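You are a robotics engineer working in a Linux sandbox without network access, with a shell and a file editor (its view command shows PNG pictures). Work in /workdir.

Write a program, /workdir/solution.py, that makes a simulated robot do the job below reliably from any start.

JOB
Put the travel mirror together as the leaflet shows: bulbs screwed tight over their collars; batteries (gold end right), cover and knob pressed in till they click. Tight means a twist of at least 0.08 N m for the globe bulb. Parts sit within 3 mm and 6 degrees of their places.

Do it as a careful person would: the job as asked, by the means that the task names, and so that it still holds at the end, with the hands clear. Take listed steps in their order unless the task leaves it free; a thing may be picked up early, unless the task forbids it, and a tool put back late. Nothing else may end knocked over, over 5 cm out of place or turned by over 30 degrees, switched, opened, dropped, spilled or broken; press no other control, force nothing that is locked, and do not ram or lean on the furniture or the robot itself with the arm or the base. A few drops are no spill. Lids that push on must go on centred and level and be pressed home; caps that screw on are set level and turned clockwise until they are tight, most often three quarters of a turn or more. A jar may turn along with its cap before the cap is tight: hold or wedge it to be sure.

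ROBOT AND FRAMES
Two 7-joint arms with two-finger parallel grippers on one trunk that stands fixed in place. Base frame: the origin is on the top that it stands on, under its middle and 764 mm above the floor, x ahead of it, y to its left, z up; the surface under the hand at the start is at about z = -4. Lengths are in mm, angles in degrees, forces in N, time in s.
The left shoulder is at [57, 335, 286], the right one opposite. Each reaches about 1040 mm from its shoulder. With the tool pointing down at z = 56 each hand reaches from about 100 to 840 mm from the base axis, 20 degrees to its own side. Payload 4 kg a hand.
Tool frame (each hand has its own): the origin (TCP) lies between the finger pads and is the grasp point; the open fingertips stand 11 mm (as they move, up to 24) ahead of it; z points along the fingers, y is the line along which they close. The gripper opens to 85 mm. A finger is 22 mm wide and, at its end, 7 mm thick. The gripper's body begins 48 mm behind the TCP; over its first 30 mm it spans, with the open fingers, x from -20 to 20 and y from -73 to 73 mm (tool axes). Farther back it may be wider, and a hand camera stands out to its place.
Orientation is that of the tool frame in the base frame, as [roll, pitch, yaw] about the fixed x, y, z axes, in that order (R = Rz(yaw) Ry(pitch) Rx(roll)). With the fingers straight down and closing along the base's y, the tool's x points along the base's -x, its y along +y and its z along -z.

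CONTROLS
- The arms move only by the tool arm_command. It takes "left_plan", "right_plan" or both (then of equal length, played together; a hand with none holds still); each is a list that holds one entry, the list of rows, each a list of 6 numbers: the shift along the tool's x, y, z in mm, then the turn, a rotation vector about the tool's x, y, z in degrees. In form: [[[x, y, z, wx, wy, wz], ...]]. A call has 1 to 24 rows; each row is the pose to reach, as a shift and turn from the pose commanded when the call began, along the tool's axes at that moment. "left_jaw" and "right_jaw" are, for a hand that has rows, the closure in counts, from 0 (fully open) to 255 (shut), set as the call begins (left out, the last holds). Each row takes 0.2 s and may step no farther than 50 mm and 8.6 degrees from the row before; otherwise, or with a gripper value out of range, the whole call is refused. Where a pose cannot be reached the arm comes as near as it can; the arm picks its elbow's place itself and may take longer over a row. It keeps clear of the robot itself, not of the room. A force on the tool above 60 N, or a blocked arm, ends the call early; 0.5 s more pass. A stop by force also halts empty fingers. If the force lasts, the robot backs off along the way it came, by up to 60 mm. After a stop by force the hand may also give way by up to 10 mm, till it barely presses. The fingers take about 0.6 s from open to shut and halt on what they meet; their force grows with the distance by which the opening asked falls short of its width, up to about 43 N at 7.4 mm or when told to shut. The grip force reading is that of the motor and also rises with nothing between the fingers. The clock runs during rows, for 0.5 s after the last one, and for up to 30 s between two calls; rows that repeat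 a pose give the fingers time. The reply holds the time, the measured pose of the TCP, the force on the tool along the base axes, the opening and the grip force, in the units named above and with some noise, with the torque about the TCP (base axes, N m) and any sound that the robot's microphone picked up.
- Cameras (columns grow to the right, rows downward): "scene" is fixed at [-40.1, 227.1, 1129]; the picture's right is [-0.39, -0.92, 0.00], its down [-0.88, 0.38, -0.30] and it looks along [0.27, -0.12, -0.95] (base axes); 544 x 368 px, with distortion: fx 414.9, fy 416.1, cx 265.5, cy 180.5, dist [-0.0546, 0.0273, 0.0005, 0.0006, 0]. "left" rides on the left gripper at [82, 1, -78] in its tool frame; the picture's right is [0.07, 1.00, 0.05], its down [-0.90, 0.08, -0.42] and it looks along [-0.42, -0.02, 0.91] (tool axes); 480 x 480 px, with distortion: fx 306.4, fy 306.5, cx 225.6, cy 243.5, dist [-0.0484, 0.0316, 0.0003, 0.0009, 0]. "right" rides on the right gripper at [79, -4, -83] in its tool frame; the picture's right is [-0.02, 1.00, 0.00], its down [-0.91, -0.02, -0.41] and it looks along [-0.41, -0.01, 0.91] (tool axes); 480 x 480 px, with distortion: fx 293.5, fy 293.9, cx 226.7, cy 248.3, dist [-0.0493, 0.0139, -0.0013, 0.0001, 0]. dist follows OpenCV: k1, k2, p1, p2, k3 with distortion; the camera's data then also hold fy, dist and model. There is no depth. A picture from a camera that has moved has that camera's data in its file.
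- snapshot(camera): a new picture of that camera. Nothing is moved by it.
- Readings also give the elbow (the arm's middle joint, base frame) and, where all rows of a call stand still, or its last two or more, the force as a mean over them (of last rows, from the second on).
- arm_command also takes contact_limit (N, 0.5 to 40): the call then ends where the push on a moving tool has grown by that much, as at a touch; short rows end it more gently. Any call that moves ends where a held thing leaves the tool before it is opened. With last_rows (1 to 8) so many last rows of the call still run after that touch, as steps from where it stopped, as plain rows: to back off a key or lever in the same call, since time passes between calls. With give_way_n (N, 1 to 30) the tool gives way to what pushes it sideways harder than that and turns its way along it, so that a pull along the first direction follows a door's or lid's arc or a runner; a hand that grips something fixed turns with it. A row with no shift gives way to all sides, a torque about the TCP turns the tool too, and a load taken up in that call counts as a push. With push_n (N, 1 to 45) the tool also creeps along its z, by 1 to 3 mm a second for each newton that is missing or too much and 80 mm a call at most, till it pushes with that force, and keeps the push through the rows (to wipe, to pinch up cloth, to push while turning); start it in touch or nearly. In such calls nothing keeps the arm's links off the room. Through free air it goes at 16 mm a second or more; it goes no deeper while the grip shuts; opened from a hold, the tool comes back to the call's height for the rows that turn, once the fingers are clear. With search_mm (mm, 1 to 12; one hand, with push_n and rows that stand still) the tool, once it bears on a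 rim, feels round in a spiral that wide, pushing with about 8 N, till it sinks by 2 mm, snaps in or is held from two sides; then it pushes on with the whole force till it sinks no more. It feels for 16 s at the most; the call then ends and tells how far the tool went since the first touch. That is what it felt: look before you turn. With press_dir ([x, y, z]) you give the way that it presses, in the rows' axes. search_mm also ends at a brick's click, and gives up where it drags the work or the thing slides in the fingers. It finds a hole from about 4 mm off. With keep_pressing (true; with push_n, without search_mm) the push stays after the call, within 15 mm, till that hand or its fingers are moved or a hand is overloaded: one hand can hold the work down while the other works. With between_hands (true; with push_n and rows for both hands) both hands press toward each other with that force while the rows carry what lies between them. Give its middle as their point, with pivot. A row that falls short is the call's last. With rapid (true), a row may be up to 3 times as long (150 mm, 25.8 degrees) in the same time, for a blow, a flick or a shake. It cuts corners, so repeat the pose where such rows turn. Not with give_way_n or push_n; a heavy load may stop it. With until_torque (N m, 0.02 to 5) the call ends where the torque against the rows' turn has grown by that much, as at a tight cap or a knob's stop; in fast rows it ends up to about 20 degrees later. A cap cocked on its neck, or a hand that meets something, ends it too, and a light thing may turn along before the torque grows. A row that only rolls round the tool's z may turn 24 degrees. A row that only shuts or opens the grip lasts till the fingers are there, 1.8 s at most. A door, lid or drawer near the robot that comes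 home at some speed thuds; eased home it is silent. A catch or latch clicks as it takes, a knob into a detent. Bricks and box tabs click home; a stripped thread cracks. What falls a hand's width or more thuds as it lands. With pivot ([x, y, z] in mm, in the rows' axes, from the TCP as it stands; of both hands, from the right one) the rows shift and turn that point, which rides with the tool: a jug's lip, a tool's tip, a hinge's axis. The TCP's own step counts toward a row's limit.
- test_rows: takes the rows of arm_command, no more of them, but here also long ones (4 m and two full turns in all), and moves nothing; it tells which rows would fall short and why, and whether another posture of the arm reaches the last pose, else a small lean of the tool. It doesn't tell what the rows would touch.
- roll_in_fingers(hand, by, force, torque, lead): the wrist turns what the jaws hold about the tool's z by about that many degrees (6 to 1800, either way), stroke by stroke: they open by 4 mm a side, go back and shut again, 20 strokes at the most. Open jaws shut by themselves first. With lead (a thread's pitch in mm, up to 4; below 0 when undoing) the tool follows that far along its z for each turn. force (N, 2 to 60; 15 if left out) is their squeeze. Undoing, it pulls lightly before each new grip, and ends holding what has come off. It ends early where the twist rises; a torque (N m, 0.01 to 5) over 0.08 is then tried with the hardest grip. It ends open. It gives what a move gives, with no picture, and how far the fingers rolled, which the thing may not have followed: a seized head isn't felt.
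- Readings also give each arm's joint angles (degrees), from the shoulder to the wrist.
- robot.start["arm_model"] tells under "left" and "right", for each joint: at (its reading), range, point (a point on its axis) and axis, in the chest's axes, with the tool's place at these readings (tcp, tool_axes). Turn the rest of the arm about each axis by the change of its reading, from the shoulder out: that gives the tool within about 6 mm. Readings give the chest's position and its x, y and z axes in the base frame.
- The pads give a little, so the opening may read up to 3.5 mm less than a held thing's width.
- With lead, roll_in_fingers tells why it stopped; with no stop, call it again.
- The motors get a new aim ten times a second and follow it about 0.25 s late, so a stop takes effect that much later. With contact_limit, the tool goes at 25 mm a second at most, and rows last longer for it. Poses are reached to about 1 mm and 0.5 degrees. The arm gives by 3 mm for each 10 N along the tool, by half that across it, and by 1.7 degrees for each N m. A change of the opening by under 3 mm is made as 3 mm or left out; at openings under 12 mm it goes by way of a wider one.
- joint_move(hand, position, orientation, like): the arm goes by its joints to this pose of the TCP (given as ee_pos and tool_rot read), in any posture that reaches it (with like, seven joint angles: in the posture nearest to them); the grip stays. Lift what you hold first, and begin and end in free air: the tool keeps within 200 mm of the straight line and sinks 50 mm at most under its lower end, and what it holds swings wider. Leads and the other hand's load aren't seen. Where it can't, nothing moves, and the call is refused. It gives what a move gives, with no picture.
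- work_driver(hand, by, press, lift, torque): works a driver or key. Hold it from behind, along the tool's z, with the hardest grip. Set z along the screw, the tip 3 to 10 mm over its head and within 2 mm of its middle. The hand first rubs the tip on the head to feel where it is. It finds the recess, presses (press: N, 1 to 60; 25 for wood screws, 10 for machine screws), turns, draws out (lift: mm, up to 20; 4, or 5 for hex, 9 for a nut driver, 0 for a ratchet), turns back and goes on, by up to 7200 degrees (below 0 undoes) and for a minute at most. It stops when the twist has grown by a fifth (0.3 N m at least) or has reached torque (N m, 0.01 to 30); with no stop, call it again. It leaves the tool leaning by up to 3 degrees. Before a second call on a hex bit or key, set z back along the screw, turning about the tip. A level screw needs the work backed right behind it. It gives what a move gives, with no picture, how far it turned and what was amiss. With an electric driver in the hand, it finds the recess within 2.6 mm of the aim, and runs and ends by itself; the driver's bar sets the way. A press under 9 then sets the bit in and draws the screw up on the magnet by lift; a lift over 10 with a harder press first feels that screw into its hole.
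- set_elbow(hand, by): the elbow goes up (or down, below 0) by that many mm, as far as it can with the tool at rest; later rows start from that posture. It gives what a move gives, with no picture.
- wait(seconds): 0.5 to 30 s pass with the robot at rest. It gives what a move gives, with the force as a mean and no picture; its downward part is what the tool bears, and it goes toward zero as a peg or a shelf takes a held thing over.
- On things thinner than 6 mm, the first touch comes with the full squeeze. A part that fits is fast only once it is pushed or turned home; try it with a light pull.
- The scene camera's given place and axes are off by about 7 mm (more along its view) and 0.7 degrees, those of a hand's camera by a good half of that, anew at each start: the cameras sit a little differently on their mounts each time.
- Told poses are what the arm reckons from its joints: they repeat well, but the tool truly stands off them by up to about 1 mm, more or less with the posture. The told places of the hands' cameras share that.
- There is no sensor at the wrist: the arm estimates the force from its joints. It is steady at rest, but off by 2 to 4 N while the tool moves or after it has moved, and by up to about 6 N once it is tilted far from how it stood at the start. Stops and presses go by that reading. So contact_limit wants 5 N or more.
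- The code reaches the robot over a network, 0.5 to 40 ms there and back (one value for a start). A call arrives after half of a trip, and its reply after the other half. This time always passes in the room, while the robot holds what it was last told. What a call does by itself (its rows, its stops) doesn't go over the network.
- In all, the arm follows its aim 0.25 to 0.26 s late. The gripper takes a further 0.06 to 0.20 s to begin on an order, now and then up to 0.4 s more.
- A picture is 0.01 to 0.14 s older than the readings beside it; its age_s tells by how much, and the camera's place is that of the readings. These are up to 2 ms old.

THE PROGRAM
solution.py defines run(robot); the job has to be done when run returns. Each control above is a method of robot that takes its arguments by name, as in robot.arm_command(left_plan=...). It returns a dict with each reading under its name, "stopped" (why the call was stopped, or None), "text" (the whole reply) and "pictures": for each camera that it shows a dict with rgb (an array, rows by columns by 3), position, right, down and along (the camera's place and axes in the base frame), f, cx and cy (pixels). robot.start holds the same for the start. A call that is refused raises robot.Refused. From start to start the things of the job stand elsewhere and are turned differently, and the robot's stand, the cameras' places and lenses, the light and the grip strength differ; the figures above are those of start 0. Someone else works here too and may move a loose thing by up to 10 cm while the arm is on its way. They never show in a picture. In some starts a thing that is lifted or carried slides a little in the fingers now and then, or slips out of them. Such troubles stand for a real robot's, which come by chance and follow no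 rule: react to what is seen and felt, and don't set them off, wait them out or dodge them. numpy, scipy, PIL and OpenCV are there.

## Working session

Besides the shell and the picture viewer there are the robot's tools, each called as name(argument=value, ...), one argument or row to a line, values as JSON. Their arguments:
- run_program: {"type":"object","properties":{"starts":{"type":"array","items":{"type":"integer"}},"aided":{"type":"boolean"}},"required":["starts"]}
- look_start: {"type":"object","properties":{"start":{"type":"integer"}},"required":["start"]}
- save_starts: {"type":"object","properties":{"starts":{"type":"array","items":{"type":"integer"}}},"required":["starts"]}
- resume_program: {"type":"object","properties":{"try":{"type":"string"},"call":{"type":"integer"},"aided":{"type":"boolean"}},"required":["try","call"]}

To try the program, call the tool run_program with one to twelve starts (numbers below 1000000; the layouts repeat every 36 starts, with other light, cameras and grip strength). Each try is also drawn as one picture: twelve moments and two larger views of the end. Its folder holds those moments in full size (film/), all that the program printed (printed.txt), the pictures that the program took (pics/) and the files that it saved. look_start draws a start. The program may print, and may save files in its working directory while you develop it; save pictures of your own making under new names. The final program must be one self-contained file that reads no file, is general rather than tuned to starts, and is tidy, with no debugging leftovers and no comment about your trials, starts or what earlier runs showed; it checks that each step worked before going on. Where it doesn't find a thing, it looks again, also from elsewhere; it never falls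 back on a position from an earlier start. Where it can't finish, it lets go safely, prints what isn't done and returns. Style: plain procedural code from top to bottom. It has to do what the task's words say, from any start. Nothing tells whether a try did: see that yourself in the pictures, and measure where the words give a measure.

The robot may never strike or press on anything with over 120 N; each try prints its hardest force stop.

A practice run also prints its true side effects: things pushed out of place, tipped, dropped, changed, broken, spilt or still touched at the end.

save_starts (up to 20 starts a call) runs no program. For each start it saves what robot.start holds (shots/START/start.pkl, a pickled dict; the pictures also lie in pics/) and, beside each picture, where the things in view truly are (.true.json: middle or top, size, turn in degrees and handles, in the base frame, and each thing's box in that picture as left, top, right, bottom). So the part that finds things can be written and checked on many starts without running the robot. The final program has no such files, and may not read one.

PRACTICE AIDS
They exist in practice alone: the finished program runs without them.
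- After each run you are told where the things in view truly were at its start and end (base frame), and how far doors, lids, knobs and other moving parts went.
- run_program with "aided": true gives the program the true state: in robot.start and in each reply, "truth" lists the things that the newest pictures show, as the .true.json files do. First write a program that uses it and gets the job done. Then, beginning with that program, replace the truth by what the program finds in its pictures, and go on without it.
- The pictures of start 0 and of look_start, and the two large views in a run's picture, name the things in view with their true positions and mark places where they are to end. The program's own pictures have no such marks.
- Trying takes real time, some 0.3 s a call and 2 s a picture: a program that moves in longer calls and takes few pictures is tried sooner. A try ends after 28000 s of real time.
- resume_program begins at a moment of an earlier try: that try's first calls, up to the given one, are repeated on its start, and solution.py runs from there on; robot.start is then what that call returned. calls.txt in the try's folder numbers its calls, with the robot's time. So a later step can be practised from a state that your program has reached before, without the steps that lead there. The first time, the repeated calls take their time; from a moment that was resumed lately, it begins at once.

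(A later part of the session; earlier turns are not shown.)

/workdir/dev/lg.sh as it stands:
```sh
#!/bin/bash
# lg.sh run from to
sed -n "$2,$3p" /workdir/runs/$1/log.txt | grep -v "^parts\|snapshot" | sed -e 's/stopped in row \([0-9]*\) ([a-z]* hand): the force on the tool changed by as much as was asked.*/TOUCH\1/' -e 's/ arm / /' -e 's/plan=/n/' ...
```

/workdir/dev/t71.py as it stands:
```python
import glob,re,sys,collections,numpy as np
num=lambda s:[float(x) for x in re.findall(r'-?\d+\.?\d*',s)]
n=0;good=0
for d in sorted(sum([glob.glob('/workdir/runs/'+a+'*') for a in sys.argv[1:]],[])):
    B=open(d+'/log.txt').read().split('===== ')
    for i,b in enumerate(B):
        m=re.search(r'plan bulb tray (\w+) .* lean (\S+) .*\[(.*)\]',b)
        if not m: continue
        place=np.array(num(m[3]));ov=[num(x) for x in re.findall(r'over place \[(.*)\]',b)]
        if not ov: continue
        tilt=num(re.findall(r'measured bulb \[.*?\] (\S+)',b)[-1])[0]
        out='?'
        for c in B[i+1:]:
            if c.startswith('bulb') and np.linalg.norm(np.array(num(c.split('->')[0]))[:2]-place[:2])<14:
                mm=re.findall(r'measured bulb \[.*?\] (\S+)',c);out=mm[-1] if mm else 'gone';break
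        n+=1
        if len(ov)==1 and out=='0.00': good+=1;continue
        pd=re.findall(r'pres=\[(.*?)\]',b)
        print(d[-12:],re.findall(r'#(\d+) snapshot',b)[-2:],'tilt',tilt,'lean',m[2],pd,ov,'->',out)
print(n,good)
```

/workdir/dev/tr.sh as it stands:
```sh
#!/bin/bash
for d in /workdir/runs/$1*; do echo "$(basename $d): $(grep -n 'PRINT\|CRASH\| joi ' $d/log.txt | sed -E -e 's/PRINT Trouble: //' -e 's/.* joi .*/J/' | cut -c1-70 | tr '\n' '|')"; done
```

run_program(
  starts=[256,237,258,259,260,261,262,263,264,265,266,267],
)

```text
start 256: the program ran to its end; ended at 1240 s after 786 calls; force stops 0; side effects: none; picture: runs/030_start256/film.png
truly, at the start (base frame, mm): travel mirror middle [330.0, 41.0, 21.0], turned -88.0 degrees; chrome collar middle [299.0, -251.0, 10.0], turned -88.0 degrees; chrome collar middle [282.0, -409.0, 1.0], turned -65.0 degrees; chrome collar middle [232.0, -253.0, 10.0], turned -88.0 degrees; chrome collar middle [234.0, -321.0, 10.0], turned -88.0 degrees; globe bulb middle [486.0, 204.0, 21.0], turned -85.0 degrees; globe bulb middle [300.0, 432.0, 22.0], turned 85.0 degrees; globe bulb middle [388.0, 413.0, 21.0], turned 57.0 degrees; globe bulb middle [432.0, 436.0, 22.0], turned 164.0 degrees; globe bulb middle [294.0, 284.0, 33.0], turned 170.0 degrees; globe bulb middle [291.0, 358.0, 33.0], turned 97.0 degrees; battery middle [382.0, -180.0, 9.0], turned 2.0 degrees; battery middle [383.0, -230.0, 9.0], turned -178.0 degrees; battery middle [458.0, -350.0, 9.0], turned -29.0 degrees; battery middle [390.0, -403.0, 5.0], turned -59.0 degrees; battery cover middle [212.0, 341.0, 12.0], turned -88.0 degrees
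truly, at the end (base frame, mm): travel mirror middle [330.0, 43.0, 21.0], turned -88.0 degrees; chrome collar middle [431.0, -80.0, 32.0], turned -161.0 degrees; chrome collar middle [356.0, 170.0, 32.0], turned -161.0 degrees; chrome collar middle [423.0, 171.0, 32.0], turned 151.0 degrees; chrome collar middle [296.0, -83.0, 32.0], turned -62.0 degrees; chrome collar middle [363.0, -82.0, 32.0], turned -26.0 degrees; chrome collar middle [289.0, 167.0, 32.0], turned -162.0 degrees; globe bulb middle [431.0, -79.0, 53.0], turned 126.0 degrees; globe bulb middle [296.0, -83.0, 53.0], turned 58.0 degrees; globe bulb middle [288.0, 167.0, 53.0], turned 154.0 degrees; globe bulb middle [363.0, -81.0, 53.0], turned 107.0 degrees; globe bulb middle [423.0, 171.0, 53.0], turned -135.0 degrees; globe bulb middle [356.0, 169.0, 53.0], turned -177.0 degrees; battery cover middle [223.0, 68.0, 34.0], turned -88.0 degrees; dimmer knob middle [227.0, -87.0, 33.0], turned -59.0 degrees; dragon t-shirt middle [117.0, -719.0, 34.0], its own corners (two of the hem, then the upper outer ends) [[-19.0, -680.0, -5.0], [117.0, -701.0, -6.0], [34.0, -798.0, -4.0], [45.0, -643.0, -6.0]], the middle of its top edge [257.0, -724.0, 2.0], 13% lying open

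start 237: the program ran to its end; ended at 1215 s after 721 calls; force stops 0; side effects: none; picture: runs/030_start237/film.png
truly, at the start (base frame, mm): travel mirror middle [349.0, 16.0, 22.0], turned -89.0 degrees; chrome collar middle [124.0, -131.0, 2.0], turned -137.0 degrees; chrome collar middle [313.0, -268.0, 11.0], turned -89.0 degrees; chrome collar middle [313.0, -334.0, 11.0], turned -89.0 degrees; chrome collar middle [297.0, -400.0, 11.0], turned 146.0 degrees; chrome collar middle [247.0, -268.0, 11.0], turned -89.0 degrees; chrome collar middle [126.0, -269.0, 2.0], turned 95.0 degrees; globe bulb middle [463.0, 254.0, 33.0], turned -89.0 degrees; globe bulb middle [462.0, 327.0, 33.0], turned -89.0 degrees; globe bulb middle [378.0, 196.0, 22.0], turned -71.0 degrees; globe bulb middle [459.0, 410.0, 23.0], turned 148.0 degrees; globe bulb middle [318.0, 253.0, 33.0], turned -89.0 degrees; globe bulb middle [380.0, 381.0, 23.0], turned -131.0 degrees; battery middle [395.0, -200.0, 10.0], turned 1.0 degrees; battery middle [469.0, -394.0, 10.0], turned 167.0 degrees; battery middle [395.0, -297.0, 10.0], turned -179.0 degrees
truly, at the end (base frame, mm): travel mirror middle [350.0, 16.0, 22.0], turned -90.0 degrees; chrome collar middle [445.0, -105.0, 32.0], turned -76.0 degrees; chrome collar middle [378.0, 137.0, 32.0], turned -118.0 degrees; chrome collar middle [443.0, 139.0, 32.0], turned -134.0 degrees; chrome collar middle [380.0, -106.0, 32.0], turned -109.0 degrees; chrome collar middle [313.0, -106.0, 32.0], turned -31.0 degrees; chrome collar middle [312.0, 137.0, 32.0], turned 3.0 degrees; globe bulb middle [443.0, 138.0, 53.0], turned 78.0 degrees; globe bulb middle [312.0, 137.0, 53.0], turned 62.0 degrees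; globe bulb middle [445.0, -106.0, 53.0], turned 37.0 degrees; globe bulb middle [380.0, -106.0, 53.0], turned 114.0 degrees; globe bulb middle [378.0, 138.0, 53.0], turned 108.0 degrees; globe bulb middle [314.0, -107.0, 53.0], turned 175.0 degrees; battery cover middle [246.0, 42.0, 34.0], turned -90.0 degrees; dimmer knob middle [247.0, -109.0, 33.0], turned -61.0 degrees; dragon t-shirt middle [120.0, -740.0, 36.0], its own corners (two of the hem, then the upper outer ends) [[-16.0, -697.0, -4.0], [120.0, -722.0, -4.0], [35.0, -817.0, -3.0], [50.0, -662.0, -5.0]], the middle of its top edge [259.0, -748.0, 3.0], 13% lying open

start 258: the program ran to its end; ended at 1629 s after 955 calls; force stops 0; side effects: none; picture: runs/030_start258/film.png
truly, at the start (base frame, mm): travel mirror middle [306.0, 41.0, 18.0], turned -93.0 degrees; chrome collar middle [258.0, -168.0, 7.0], turned -93.0 degrees; chrome collar middle [254.0, -232.0, 7.0], turned -93.0 degrees; chrome collar middle [251.0, -296.0, 7.0], turned -93.0 degrees; chrome collar middle [197.0, -367.0, 4.0], turned 102.0 degrees; chrome collar middle [190.0, -229.0, 7.0], turned -93.0 degrees; chrome collar middle [77.0, -239.0, -1.0], turned 71.0 degrees; globe bulb middle [495.0, 225.0, 21.0], turned -18.0 degrees; globe bulb middle [631.0, 311.0, 7.0], turned -69.0 degrees; globe bulb middle [403.0, 203.0, 17.0], turned -91.0 degrees; globe bulb middle [479.0, 418.0, 19.0], turned 57.0 degrees; globe bulb middle [331.0, 214.0, 18.0], turned -107.0 degrees; globe bulb middle [395.0, 390.0, 18.0], turned 77.0 degrees; battery middle [337.0, -172.0, 6.0], turned -3.0 degrees; battery middle [335.0, -219.0, 6.0], turned 177.0 degrees; battery middle [379.0, -401.0, -2.0],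 turned -127.0 degrees
truly, at the end (base frame, mm): travel mirror middle [307.0, 40.0, 18.0], turned -93.0 degrees; chrome collar middle [329.0, -78.0, 28.0], turned -36.0 degrees; chrome collar middle [265.0, -76.0, 28.0], turned -53.0 degrees; chrome collar middle [404.0, 155.0, 28.0], turned -139.0 degrees; chrome collar middle [392.0, -82.0, 28.0], turned -171.0 degrees; chrome collar middle [277.0, 160.0, 28.0], turned -80.0 degrees; chrome collar middle [340.0, 157.0, 28.0], turned -74.0 degrees; globe bulb middle [404.0, 154.0, 48.0], turned -77.0 degrees; globe bulb middle [265.0, -76.0, 48.0], turned 144.0 degrees; globe bulb middle [393.0, -82.0, 48.0], turned 27.0 degrees; globe bulb middle [277.0, 160.0, 48.0], turned -24.0 degrees; globe bulb middle [341.0, 157.0, 48.0], turned 107.0 degrees; globe bulb middle [329.0, -79.0, 48.0], turned 69.0 degrees; battery cover middle [208.0, 72.0, 30.0], turned -93.0 degrees; dimmer knob middle [200.0, -75.0, 29.0], turned -51.0 degrees; dragon t-shirt middle [31.0, -700.0, 32.0], its own corners (two of the hem, then the upper outer ends) [[-102.0, -649.0, -7.0], [32.0, -682.0, -7.0], [-59.0, -772.0, -6.0], [-34.0, -618.0, -8.0]], the middle of its top edge [170.0, -716.0, 0.0], 13% lying open

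start 259: the program ran to its end; ended at 1514 s after 930 calls; force stops 0; side effects: none; picture: runs/030_start259/film.png
truly, at the start (base frame, mm): travel mirror middle [323.0, 100.0, 22.0], turned -89.0 degrees; chrome collar middle [128.0, -50.0, 2.0], turned 49.0 degrees; chrome collar middle [76.0, -166.0, 2.0], turned 36.0 degrees; globe bulb middle [416.0, 502.0, 23.0], turned 98.0 degrees; globe bulb middle [483.0, 354.0, 23.0], turned 139.0 degrees; globe bulb middle [394.0, 286.0, 19.0], turned 171.0 degrees; globe bulb middle [480.0, 238.0, 23.0], turned 94.0 degrees; globe bulb middle [300.0, 279.0, 23.0], turned -127.0 degrees; globe bulb middle [282.0, 464.0, 19.0], turned 146.0 degrees; battery middle [370.0, -115.0, 10.0], turned 1.0 degrees; battery middle [370.0, -163.0, 10.0], turned -179.0 degrees; battery middle [446.0, -340.0, 1.0], turned 179.0 degrees; battery middle [372.0, -260.0, 10.0], turned 1.0 degrees; battery cover middle [212.0, 392.0, 12.0], turned -89.0 degrees; dimmer knob middle [457.0, -148.0, 11.0], turned -89.0 degrees; leaflet middle [612.0, 105.0, 127.0], turned -89.0 degrees
truly, at the end (base frame, mm): travel mirror middle [323.0, 99.0, 22.0], turned -89.0 degrees; chrome collar middle [415.0, 222.0, 32.0], turned 21.0 degrees; chrome collar middle [284.0, 220.0, 32.0], turned -92.0 degrees; chrome collar middle [289.0, -23.0, 32.0], turned 47.0 degrees; chrome collar middle [419.0, -21.0, 32.0], turned 31.0 degrees; chrome collar middle [350.0, 220.0, 32.0], turned 95.0 degrees; chrome collar middle [354.0, -21.0, 32.0], turned 30.0 degrees; globe bulb middle [288.0, -23.0, 53.0], turned -48.0 degrees; globe bulb middle [284.0, 220.0, 53.0], turned -105.0 degrees; globe bulb middle [419.0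, -21.0, 53.0], turned -48.0 degrees; globe bulb middle [415.0, 222.0, 53.0], turned -119.0 degrees; globe bulb middle [354.0, -22.0, 53.0], turned -79.0 degrees; globe bulb middle [349.0, 221.0, 53.0], turned 11.0 degrees; battery cover middle [219.0, 124.0, 34.0], turned -89.0 degrees; dimmer knob middle [222.0, -26.0, 33.0], turned -57.0 degrees; dragon t-shirt middle [100.0, -658.0, 36.0], its own corners (two of the hem, then the upper outer ends) [[-37.0, -616.0, -4.0], [100.0, -640.0, -4.0], [15.0, -735.0, -3.0], [29.0, -580.0, -4.0]], the middle of its top edge [239.0, -664.0, 4.0], 13% lying open

start 260: the program ran to its end; ended at 1350 s after 799 calls; force stops 0; side effects: none; picture: runs/030_start260/film.png
truly, at the start (base frame, mm): travel mirror middle [376.0, -111.0, 24.0], turned -77.0 degrees; chrome collar middle [310.0, -577.0, 6.0], turned 92.0 degrees; chrome collar middle [401.0, -384.0, 14.0], turned -77.0 degrees; chrome collar middle [193.0, -469.0, 6.0], turned -175.0 degrees; chrome collar middle [326.0, -337.0, 14.0], turned -77.0 degrees; chrome collar middle [378.0, -515.0, 14.0], turned 97.0 degrees; chrome collar middle [354.0, -459.0, 14.0], turned -77.0 degrees; globe bulb middle [400.0, 384.0, 14.0], turned -102.0 degrees; globe bulb middle [465.0, 217.0, 24.0], turned 6.0 degrees; globe bulb middle [366.0, 119.0, 35.0], turned -77.0 degrees; globe bulb middle [482.0, 110.0, 25.0], turned 179.0 degrees; globe bulb middle [372.0, 263.0, 25.0], turned 6.0 degrees; globe bulb middle [256.0, 244.0, 24.0], turned -84.0 degrees; battery middle [464.0, -304.0, 13.0], turned 13.0 degrees; battery middle [564.0, -522.0, 5.0], turned -126.0 degrees; battery middle [484.0, -394.0, 13.0], turned -167.0 degrees
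truly, at the end (base frame, mm): travel mirror middle [372.0, -109.0, 24.0], turned -76.0 degrees; chrome collar middle [310.0, -5.0, 34.0], turned 122.0 degrees; chrome collar middle [488.0, -200.0, 34.0], turned 41.0 degrees; chrome collar middle [370.0, 10.0, 34.0], turned 140.0 degrees; chrome collar middle [366.0, -231.0, 34.0], turned 11.0 degrees; chrome collar middle [431.0, 26.0, 34.0], turned 85.0 degrees; chrome collar middle [428.0, -216.0, 34.0], turned 59.0 degrees; globe bulb middle [489.0, -200.0, 54.0], turned 7.0 degrees; globe bulb middle [367.0, -231.0, 54.0], turned -86.0 degrees; globe bulb middle [370.0, 11.0, 54.0], turned 2.0 degrees; globe bulb middle [431.0, 26.0, 54.0], turned 41.0 degrees; globe bulb middle [428.0, -215.0, 54.0], turned -58.0 degrees; globe bulb middle [309.0, -5.0, 54.0], turned -25.0 degrees; battery cover middle [270.0, -108.0, 36.0], turned -76.0 degrees; dimmer knob middle [305.0, -248.0, 35.0], turned -37.0 degrees; dragon t-shirt middle [315.0, -899.0, 39.0], its own corners (two of the hem, then the upper outer ends) [[173.0, -887.0, 0.0], [311.0, -881.0, -1.0], [249.0, -993.0, 1.0], [230.0, -838.0, -1.0]], the middle of its top edge [453.0, -876.0, 7.0], 13% lying open

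start 261: the program ran to its end; ended at 1459 s after 878 calls; force stops 0; side effects: none; picture: runs/030_start261/film.png
truly, at the start (base frame, mm): travel mirror middle [374.0, -325.0, 25.0], turned -81.0 degrees; chrome collar middle [144.0, -501.0, 5.0], turned -177.0 degrees; chrome collar middle [381.0, -618.0, 14.0], turned -81.0 degrees; chrome collar middle [159.0, -671.0, 5.0], turned -159.0 degrees; chrome collar middle [382.0, -723.0, 14.0], turned -41.0 degrees; chrome collar middle [315.0, -628.0, 14.0], turned -81.0 degrees; chrome collar middle [327.0, -738.0, 14.0], turned 127.0 degrees; globe bulb middle [439.0, 58.0, 23.0], turned 16.0 degrees; globe bulb middle [497.0, -25.0, 26.0], turned 158.0 degrees; globe bulb middle [495.0, -107.0, 26.0], turned 166.0 degrees; globe bulb middle [348.0, 64.0, 25.0], turned -171.0 degrees; globe bulb middle [306.0, -91.0, 37.0], turned -85.0 degrees; globe bulb middle [304.0, 5.0, 52.0], turned 65.0 degrees; battery middle [453.0, -539.0, 13.0], turned 9.0 degrees; battery middle [461.0, -586.0, 13.0], turned -171.0 degrees; battery middle [469.0, -634.0, 13.0], turned -171.0 degrees
truly, at the end (base frame, mm): travel mirror middle [375.0, -322.0, 25.0], turned -80.0 degrees; chrome collar middle [316.0, -206.0, 36.0], turned -171.0 degrees; chrome collar middle [359.0, -451.0, 36.0], turned 20.0 degrees; chrome collar middle [449.0, -182.0, 36.0], turned -164.0 degrees; chrome collar middle [383.0, -195.0, 36.0], turned -3.0 degrees; chrome collar middle [425.0, -439.0, 36.0], turned 50.0 degrees; chrome collar middle [492.0, -428.0, 36.0], turned -103.0 degrees; globe bulb middle [317.0, -206.0, 57.0], turned -45.0 degrees; globe bulb middle [492.0, -428.0, 57.0], turned -80.0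 degrees; globe bulb middle [425.0, -440.0, 57.0], turned -22.0 degrees; globe bulb middle [383.0, -194.0, 57.0], turned 100.0 degrees; globe bulb middle [449.0, -183.0, 57.0], turned 92.0 degrees; globe bulb middle [359.0, -451.0, 57.0], turned -176.0 degrees; battery cover middle [266.0, -313.0, 37.0], turned -80.0 degrees
truly, parts that move: iron heat dial turns from 0 (shut) to 270 (open) degrees: 0 at the start, 0 to 0 on the way, 0 at the end

start 262: the program ran to its end; ended at 1325 s after 805 calls; force stops 0; side effects: none; picture: runs/030_start262/film.png
truly, at the start (base frame, mm): travel mirror middle [294.0, 143.0, 20.0], turned -90.0 degrees; chrome collar middle [253.0, -79.0, 9.0], turned -90.0 degrees; chrome collar middle [253.0, -147.0, 9.0], turned -90.0 degrees; chrome collar middle [47.0, -225.0, 0.0], turned 76.0 degrees; chrome collar middle [274.0, -296.0, 5.0], turned -36.0 degrees; chrome collar middle [185.0, -146.0, 9.0], turned -90.0 degrees; chrome collar middle [185.0, -214.0, 9.0], turned -90.0 degrees; globe bulb middle [285.0, 515.0, 21.0], turned -50.0 degrees; globe bulb middle [415.0, 460.0, 31.0], turned -90.0 degrees; globe bulb middle [469.0, 382.0, 21.0], turned 135.0 degrees; globe bulb middle [341.0, 460.0, 31.0], turned -90.0 degrees; globe bulb middle [374.0, 547.0, 21.0], turned 51.0 degrees; globe bulb middle [427.0, 519.0, 17.0], turned 131.0 degrees; battery middle [338.0, -79.0, 8.0], turned 0.0 degrees; battery middle [337.0, -129.0, 8.0], turned 180.0 degrees; battery middle [366.0, -289.0, 6.0], turned -81.0 degrees
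truly, at the end (base frame, mm): travel mirror middle [290.0, 153.0, 20.0], turned -90.0 degrees; chrome collar middle [320.0, 28.0, 30.0], turned 28.0 degrees; chrome collar middle [387.0, 278.0, 30.0], turned 45.0 degrees; chrome collar middle [319.0, 278.0, 30.0], turned -43.0 degrees; chrome collar middle [253.0, 29.0, 30.0], turned -70.0 degrees; chrome collar middle [253.0, 277.0, 30.0], turned -61.0 degrees; chrome collar middle [388.0, 28.0, 30.0], turned 30.0 degrees; globe bulb middle [388.0, 29.0, 52.0], turned 154.0 degrees; globe bulb middle [387.0, 278.0, 52.0], turned 129.0 degrees; globe bulb middle [253.0, 28.0, 52.0], turned -58.0 degrees; globe bulb middle [320.0, 278.0, 52.0], turned 157.0 degrees; globe bulb middle [252.0, 278.0, 52.0], turned 179.0 degrees; globe bulb middle [320.0, 28.0, 52.0], turned -99.0 degrees; battery cover middle [184.0, 181.0, 32.0], turned 90.0 degrees; dimmer knob middle [184.0, 26.0, 31.0], turned -60.0 degrees; dragon t-shirt middle [54.0, -609.0, 33.0], its own corners (two of the hem, then the upper outer ends) [[-81.0, -564.0, -7.0], [55.0, -591.0, -7.0], [-32.0, -685.0, -5.0], [-15.0, -530.0, -7.0]], the middle of its top edge [193.0, -619.0, 1.0], 13% lying open

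start 263: the program ran to its end; ended at 1226 s after 771 calls; force stops 0; side effects: none; picture: runs/030_start263/film.png
truly, at the start (base frame, mm): travel mirror middle [325.0, 131.0, 25.0], turned -84.0 degrees; chrome collar middle [268.0, -278.0, 15.0], turned -110.0 degrees; chrome collar middle [315.0, -146.0, 15.0], turned -84.0 degrees; chrome collar middle [322.0, -210.0, 15.0], turned -84.0 degrees; chrome collar middle [117.0, -54.0, 6.0], turned -163.0 degrees; chrome collar middle [129.0, -151.0, 6.0], turned -28.0 degrees; chrome collar middle [258.0, -217.0, 15.0], turned -84.0 degrees; globe bulb middle [414.0, 372.0, 37.0], turned -84.0 degrees; globe bulb middle [455.0, 459.0, 26.0], turned 112.0 degrees; globe bulb middle [443.0, 313.0, 26.0], turned -172.0 degrees; globe bulb middle [389.0, 536.0, 26.0], turned -148.0 degrees; globe bulb middle [301.0, 492.0, 23.0], turned -171.0 degrees; globe bulb middle [244.0, 476.0, 26.0], turned -71.0 degrees; battery middle [388.0, -74.0, 14.0], turned 6.0 degrees; battery middle [417.0, -276.0, 12.0], turned 100.0 degrees; battery middle [398.0, -167.0, 14.0], turned -174.0 degrees
truly, at the end (base frame, mm): travel mirror middle [328.0, 131.0, 25.0], turned -84.0 degrees; chrome collar middle [304.0, 9.0, 36.0], turned -43.0 degrees; chrome collar middle [367.0, 16.0, 36.0], turned -17.0 degrees; chrome collar middle [344.0, 252.0, 36.0], turned -137.0 degrees; chrome collar middle [431.0, 23.0, 36.0], turned -126.0 degrees; chrome collar middle [408.0, 259.0, 36.0], turned -54.0 degrees; chrome collar middle [281.0, 246.0, 36.0], turned -168.0 degrees; globe bulb middle [407.0, 258.0, 56.0], turned 154.0 degrees; globe bulb middle [280.0, 245.0, 56.0], turned -32.0 degrees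; globe bulb middle [344.0, 252.0, 56.0], turned -112.0 degrees; globe bulb middle [304.0, 10.0, 56.0], turned -131.0 degrees; globe bulb middle [431.0, 23.0, 56.0], turned -22.0 degrees; globe bulb middle [368.0, 16.0, 56.0], turned -164.0 degrees; battery cover middle [225.0, 147.0, 37.0], turned -84.0 degrees; dimmer knob middle [240.0, 1.0, 36.0], turned -47.0 degrees; dragon t-shirt middle [166.0, -643.0, 40.0], its own corners (two of the hem, then the upper outer ends) [[27.0, -613.0, 1.0], [165.0, -625.0, 0.0], [89.0, -727.0, 2.0], [89.0, -572.0, 0.0]], the middle of its top edge [306.0, -637.0, 8.0], 13% lying open

start 264: the program ran to its end; ended at 1264 s after 772 calls; force stops 0; side effects: none; picture: runs/030_start264/film.png
truly, at the start (base frame, mm): travel mirror middle [306.0, 107.0, 20.0], turned -88.0 degrees; chrome collar middle [274.0, -111.0, 9.0], turned -88.0 degrees; chrome collar middle [276.0, -177.0, 9.0], turned -88.0 degrees; chrome collar middle [278.0, -242.0, 9.0], turned -88.0 degrees; chrome collar middle [208.0, -113.0, 9.0], turned -88.0 degrees; chrome collar middle [113.0, -220.0, 1.0], turned 82.0 degrees; chrome collar middle [187.0, -295.0, 9.0], turned -72.0 degrees; globe bulb middle [415.0, 347.0, 32.0], turned -88.0 degrees; globe bulb middle [412.0, 420.0, 32.0], turned -88.0 degrees; globe bulb middle [269.0, 343.0, 32.0], turned -150.0 degrees; globe bulb middle [332.0, 496.0, 21.0], turned -24.0 degrees; globe bulb middle [248.0, 474.0, 21.0], turned -146.0 degrees; globe bulb middle [397.0, 486.0, 21.0], turned 88.0 degrees; battery middle [356.0, -108.0, 9.0], turned 2.0 degrees; battery middle [358.0, -156.0, 9.0], turned -178.0 degrees; battery middle [359.0, -204.0, 9.0], turned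 -178.0 degrees
truly, at the end (base frame, mm): travel mirror middle [306.0, 106.0, 20.0], turned -88.0 degrees; chrome collar middle [339.0, -15.0, 31.0], turned 34.0 degrees; chrome collar middle [396.0, 231.0, 31.0], turned -131.0 degrees; chrome collar middle [404.0, -12.0, 31.0], turned 34.0 degrees; chrome collar middle [330.0, 228.0, 31.0], turned -19.0 degrees; chrome collar middle [273.0, -17.0, 31.0], turned -5.0 degrees; globe bulb middle [396.0, 231.0, 51.0], turned 8.0 degrees; globe bulb middle [265.0, 226.0, 51.0], turned -22.0 degrees; globe bulb middle [330.0, 229.0, 51.0], turned -53.0 degrees; globe bulb middle [405.0, -12.0, 51.0], turned -173.0 degrees; globe bulb middle [339.0, -15.0, 51.0], turned 66.0 degrees; globe bulb middle [273.0, -17.0, 51.0], turned 59.0 degrees; battery cover middle [201.0, 129.0, 32.0], turned 92.0 degrees; dimmer knob middle [207.0, -21.0, 31.0], turned -27.0 degrees; dragon t-shirt middle [94.0, -653.0, 34.0], its own corners (two of the hem, then the upper outer ends) [[-43.0, -614.0, -5.0], [93.0, -636.0, -6.0], [10.0, -733.0, -4.0], [22.0, -577.0, -6.0]], the middle of its top edge [233.0, -658.0, 2.0], 13% lying open; rust skirt middle [376.0, 880.0, 2.0], its own corners (two of the hem, then the upper outer ends) [[156.0, 1118.0, -6.0], [171.0, 629.0, -6.0], [606.0, 712.0, -6.0], [596.0, 1061.0, -5.0]], the middle of its top edge [601.0, 897.0, -6.0], 100% lying open

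start 265: the program ran to its end; ended at 1402 s after 804 calls; force stops 0; side effects: none; picture: runs/030_start265/film.png
truly, at the start (base frame, mm): travel mirror middle [308.0, 131.0, 24.0], turned -85.0 degrees; chrome collar middle [287.0, -89.0, 13.0], turned -85.0 degrees; chrome collar middle [127.0, -174.0, 4.0], turned -135.0 degrees; chrome collar middle [203.0, -281.0, 13.0], turned -27.0 degrees; chrome collar middle [72.0, -67.0, 4.0], turned 22.0 degrees; chrome collar middle [227.0, -160.0, 13.0], turned -85.0 degrees; chrome collar middle [232.0, -225.0, 13.0], turned -85.0 degrees; globe bulb middle [404.0, 377.0, 35.0], turned -85.0 degrees; globe bulb middle [450.0, 444.0, 25.0], turned 133.0 degrees; globe bulb middle [331.0, 371.0, 35.0], turned -85.0 degrees; globe bulb middle [384.0, 528.0, 21.0], turned 66.0 degrees; globe bulb middle [257.0, 309.0, 25.0], turned -128.0 degrees; globe bulb middle [278.0, 508.0, 21.0], turned 161.0 degrees; battery middle [369.0, -81.0, 12.0], turned 5.0 degrees; battery middle [373.0, -129.0, 12.0], turned -175.0 degrees; battery middle [377.0, -177.0, 12.0], turned -175.0 degrees
truly, at the end (base frame, mm): travel mirror middle [309.0, 131.0, 24.0], turned -85.0 degrees; chrome collar middle [283.0, 7.0, 34.0], turned 11.0 degrees; chrome collar middle [394.0, 260.0, 34.0], turned -160.0 degrees; chrome collar middle [349.0, 12.0, 34.0], turned 53.0 degrees; chrome collar middle [414.0, 17.0, 34.0], turned 113.0 degrees; chrome collar middle [263.0, 249.0, 34.0], turned -65.0 degrees; chrome collar middle [328.0, 254.0, 34.0], turned -95.0 degrees; globe bulb middle [394.0, 260.0, 55.0], turned 179.0 degrees; globe bulb middle [349.0, 12.0, 55.0], turned -36.0 degrees; globe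 bulb middle [328.0, 255.0, 55.0], turned 162.0 degrees; globe bulb middle [414.0, 17.0, 55.0], turned 19.0 degrees; globe bulb middle [283.0, 6.0, 55.0], turned 129.0 degrees; globe bulb middle [263.0, 249.0, 55.0], turned -94.0 degrees; battery cover middle [204.0, 149.0, 36.0], turned 95.0 degrees; dimmer knob middle [217.0, -1.0, 35.0], turned -22.0 degrees; dragon t-shirt middle [135.0, -639.0, 38.0], its own corners (two of the hem, then the upper outer ends) [[-4.0, -607.0, -2.0], [134.0, -622.0, -2.0], [56.0, -723.0, -1.0], [59.0, -567.0, -3.0]], the middle of its top edge [275.0, -637.0, 5.0], 13% lying open

start 266: the program ran to its end; ended at 1221 s after 766 calls; force stops 0; side effects: none; picture: runs/030_start266/film.png
truly, at the start (base frame, mm): travel mirror middle [328.0, 72.0, 19.0], turned -93.0 degrees; chrome collar middle [276.0, -146.0, 8.0], turned -93.0 degrees; chrome collar middle [272.0, -212.0, 8.0], turned -93.0 degrees; chrome collar middle [268.0, -278.0, 8.0], turned -93.0 degrees; chrome collar middle [228.0, -328.0, 8.0], turned -33.0 degrees; chrome collar middle [28.0, -190.0, -1.0], turned -90.0 degrees; globe bulb middle [413.0, 444.0, 17.0], turned 22.0 degrees; globe bulb middle [480.0, 464.0, 20.0], turned 111.0 degrees; globe bulb middle [335.0, 444.0, 19.0], turned -19.0 degrees; globe bulb middle [503.0, 307.0, 21.0], turned 63.0 degrees; globe bulb middle [313.0, 313.0, 31.0], turned -146.0 degrees; globe bulb middle [317.0, 386.0, 31.0], turned 12.0 degrees; battery middle [359.0, -150.0, 7.0], turned -3.0 degrees; battery middle [356.0, -198.0, 7.0], turned 177.0 degrees; battery middle [353.0, -247.0, 7.0], turned 177.0 degrees; battery middle [395.0, -330.0, 7.0], turned 126.0 degrees
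truly, at the end (base frame, mm): travel mirror middle [328.0, 72.0, 19.0], turned -93.0 degrees; chrome collar middle [284.0, -49.0, 30.0], turned 23.0 degrees; chrome collar middle [298.0, 197.0, 30.0], turned -51.0 degrees; chrome collar middle [417.0, -57.0, 30.0], turned 23.0 degrees; chrome collar middle [430.0, 190.0, 30.0], turned -136.0 degrees; chrome collar middle [365.0, 194.0, 30.0], turned 25.0 degrees; chrome collar middle [350.0, -52.0, 30.0], turned -18.0 degrees; globe bulb middle [284.0, -49.0, 51.0], turned -151.0 degrees; globe bulb middle [417.0, -56.0, 51.0], turned 156.0 degrees; globe bulb middle [350.0, -53.0, 51.0], turned 122.0 degrees; globe bulb middle [298.0, 197.0, 51.0], turned -117.0 degrees; globe bulb middle [364.0, 193.0, 51.0], turned 79.0 degrees; globe bulb middle [431.0, 190.0, 51.0], turned -168.0 degrees; battery cover middle [225.0, 105.0, 31.0], turned -93.0 degrees; dimmer knob middle [217.0, -47.0, 30.0], turned -51.0 degrees; dragon t-shirt middle [49.0, -667.0, 33.0], its own corners (two of the hem, then the upper outer ends) [[-84.0, -615.0, -7.0], [50.0, -649.0, -7.0], [-41.0, -738.0, -6.0], [-16.0, -585.0, -8.0]], the middle of its top edge [187.0, -684.0, 0.0], 13% lying open

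start 267: the program ran to its end; ended at 1338 s after 779 calls; force stops 0; side effects: none; picture: runs/030_start267/film.png
truly, at the start (base frame, mm): travel mirror middle [365.0, 92.0, 19.0], turned -93.0 degrees; chrome collar middle [330.0, -351.0, -1.0], turned -81.0 degrees; chrome collar middle [311.0, -196.0, 8.0], turned -93.0 degrees; chrome collar middle [308.0, -264.0, 8.0], turned -93.0 degrees; chrome collar middle [247.0, -126.0, 8.0], turned -93.0 degrees; chrome collar middle [244.0, -193.0, 8.0], turned -93.0 degrees; chrome collar middle [81.0, -221.0, -1.0], turned -139.0 degrees; globe bulb middle [500.0, 267.0, 20.0], turned -66.0 degrees; globe bulb middle [542.0, 366.0, 20.0], turned -121.0 degrees; globe bulb middle [421.0, 332.0, 31.0], turned -27.0 degrees; globe bulb middle [425.0, 407.0, 31.0], turned -179.0 degrees; globe bulb middle [512.0, 476.0, 20.0], turned 111.0 degrees; globe bulb middle [383.0, 465.0, 20.0], turned 148.0 degrees; battery middle [399.0, -132.0, 7.0], turned -3.0 degrees; battery middle [464.0, -318.0, 7.0], turned -51.0 degrees; battery middle [394.0, -231.0, 7.0], turned 177.0 degrees
truly, at the end (base frame, mm): travel mirror middle [363.0, 89.0, 19.0], turned -94.0 degrees; chrome collar middle [400.0, 211.0, 30.0], turned -86.0 degrees; chrome collar middle [317.0, -34.0, 30.0], turned -7.0 degrees; chrome collar middle [467.0, 207.0, 30.0], turned -140.0 degrees; chrome collar middle [333.0, 216.0, 30.0], turned 175.0 degrees; chrome collar middle [384.0, -39.0, 30.0], turned 26.0 degrees; chrome collar middle [452.0, -43.0, 30.0], turned -82.0 degrees; globe bulb middle [333.0, 216.0, 51.0], turned -103.0 degrees; globe bulb middle [452.0, -42.0, 51.0], turned -72.0 degrees; globe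 bulb middle [400.0, 212.0, 51.0], turned -108.0 degrees; globe bulb middle [467.0, 207.0, 51.0], turned 56.0 degrees; globe bulb middle [385.0, -38.0, 51.0], turned -11.0 degrees; globe bulb middle [317.0, -34.0, 51.0], turned 88.0 degrees; battery cover middle [258.0, 123.0, 32.0], turned -94.0 degrees; dimmer knob middle [249.0, -31.0, 31.0], turned -51.0 degrees; dragon t-shirt middle [93.0, -649.0, 33.0], its own corners (two of the hem, then the upper outer ends) [[-41.0, -599.0, -7.0], [94.0, -631.0, -7.0], [3.0, -722.0, -6.0], [27.0, -568.0, -8.0]], the middle of its top edge [231.0, -665.0, 0.0], 13% lying open
```

```bash
cd /workdir; dev/tr.sh 030; python3 dev/t71.py 030 | cut -c1-170; python3 dev/last.py 030; cat dev/last.py
```

```text
030_start237: 
030_start256: 
030_start258: 737:the bulb is not where it was seen|
030_start259: 240:the fingers did not close on the battery's sides|251:the battery is not where it was seen|405:the left arm cannot get there|571:the left arm cannot get there|
030_start260: 
030_start261: 273:the battery is no longer where it was|
030_start262: 268:the cover is no longer where it was|
030_start263: 
030_start264: J|J|372:the fingers did not close on the collar's sides|
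030_start265: 123:the battery is no longer where it was|
030_start266: 354:the collar is no longer where it was|
030_start267: 
030_start256 ['505', '511'] tilt 66.0 lean 15.00 [] [[-0.84, 0.53, 14.41], [-0.1, -0.19, 15.41], [-0.82, -1.15, 2.25]] -> 0.00
030_start259 ['629', '636'] tilt 90.0 lean 30.00 ['0.9, 0.0, 0.5'] [[0.6, 0.3, 12.28], [-1.24, 3.74, 0.18]] -> 0.00
52 50
import sys,glob,os,cv2,numpy as np
ims=[]
for d in sorted(glob.glob(f'/workdir/runs/{sys.argv[1]}*')):
    f=max(glob.glob(d+'/pics/*.png'),key=lambda x:int(os.path.basename(x).split('_')[0]))
    im=cv2.resize(cv2.imread(f)[:400,20:440],(378,360),interpolation=cv2.INTER_AREA);cv2.putText(im,d.split('start')[1],(4,18),0,.6,(0,0,255),2);ims.append(im)
while len(ims)%4: ims.append(0*ims[0])
cv2.imwrite('/workdir/v/a.png',np.vstack([np.hstack(ims[i:i+4]) for i in range(0,len(ims),4)]))
```

View /workdir/v/a.png

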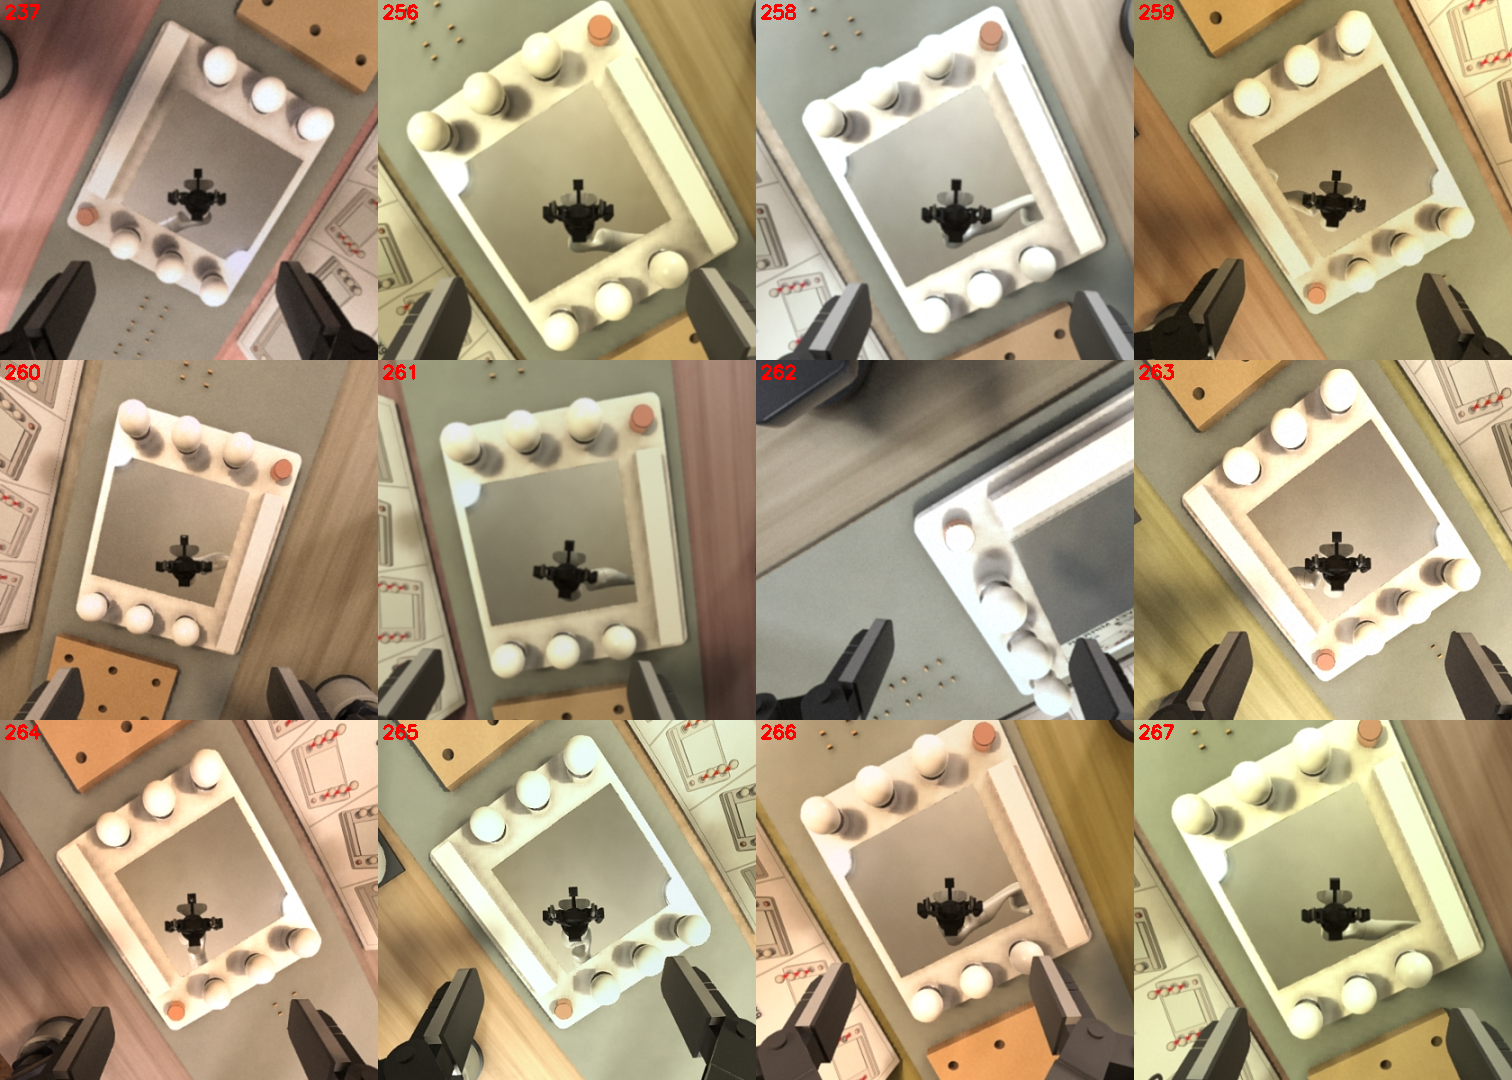

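```bash
cd /workdir; grep -h "Not done" runs/030*/printed.txt; dev/lg.sh 030_start259 400 408 200; echo; dev/lg.sh 030_start259 567 573 200; grep -n "J" dev/tr.sh
```

```text
#302 test left hand would fall short: row 18, 19 (row 18: the would meet the other arm; short by 158.0 mm and 0.0 degrees; another posture of the arm reaches the last pose)
#303 test left hand would fall short: row 18, 19 (row 18: the would meet the other arm; short by 158.0 mm and 0.0 degrees; another posture of the arm reaches the last pose)
#304 test left hand would fall short: row 9, 10, 11, 12, 13, 14, 15, 16, 17 (row 9: joint 5, 7 at its end (1 is at the shoulder); short by 3.0 mm and 14.0 degrees; another posture of the reaches the l
#305 test left hand would fall short: row 9, 10, 11, 12, 13, 14, 15, 16, 17 (row 9: joint 5, 7 at its end (1 is at the shoulder); short by 5.0 mm and 14.0 degrees; another posture of the reaches the l
#306 test left hand would fall short: row 8, 9, 10, 11, 12, 13, 14, 15, 16, 17 (row 8: the would meet the other arm; short by 6.0 mm and 20.0 degrees; another posture of the arm reaches the last pose)
PRINT Trouble: the left cannot get there
===== collar [ 222.63 -118.58 11.91] -> [126. 99. 8.]
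#308 t470 l n24,jaw=0 p [186.9, -89.9, 129.1] F [1 1 2] Tz 0.16 op 85.2/0 j [ 54 30 -28 108 22 42 -55]
#309 t472 l n6,jaw=0 p [197.0, -74.2, 129.4] F [ 0 -1 2] Tz 0.05 op 85.2/0 j [ 51 25 -29 120 36 27 -42]

#417 test left hand would fall short: row 11, 12, 13, 14 (row 11: the would meet the robot's body; short by 5.0 mm and 3.0 degrees; no clear posture reaches the last pose from here; it does with the t
#418 test left hand would fall short: row 15, 16, 17, 18 (row 15: joint 7 at its end (1 is at the shoulder); short by 28.0 mm and 91.0 degrees; no clear posture reaches the last pose from here; it doe
#419 test left hand would fall short: row 16, 17, 18, 19 (row 16: joint 7 at its end (1 is at the shoulder); short by 15.0 mm and 45.0 degrees; no clear posture reaches the last pose from here; it doe
#420 test left hand would fall short: row 12, 13, 14, 15, 16, 17, 18, 19 (row 12: joint 6, 7 at its end (1 is at the shoulder); short by 13.0 mm and 102.0 degrees; no clear posture reaches the last po
PRINT Trouble: the left cannot get there
===== collar [ 81.65 -236.83 2.5 ] -> [-126. -37. 8.]
#422 t634 l n23,jaw=0 p [107.6, -176.9, 113.1] F [-2 -1 1] Tz 0.11 op 85.2/0 j [ 40 42 -51 125 -53 -18 -128]
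2:for d in /workdir/runs/$1*; do echo "$(basename $d): $(grep -n 'PRINT\|CRASH\| joi ' $d/log.txt | sed -E -e 's/PRINT Trouble: //' -e 's/.* joi .*/J/' | cut -c1-70 | tr '\n' '|')"; done
```

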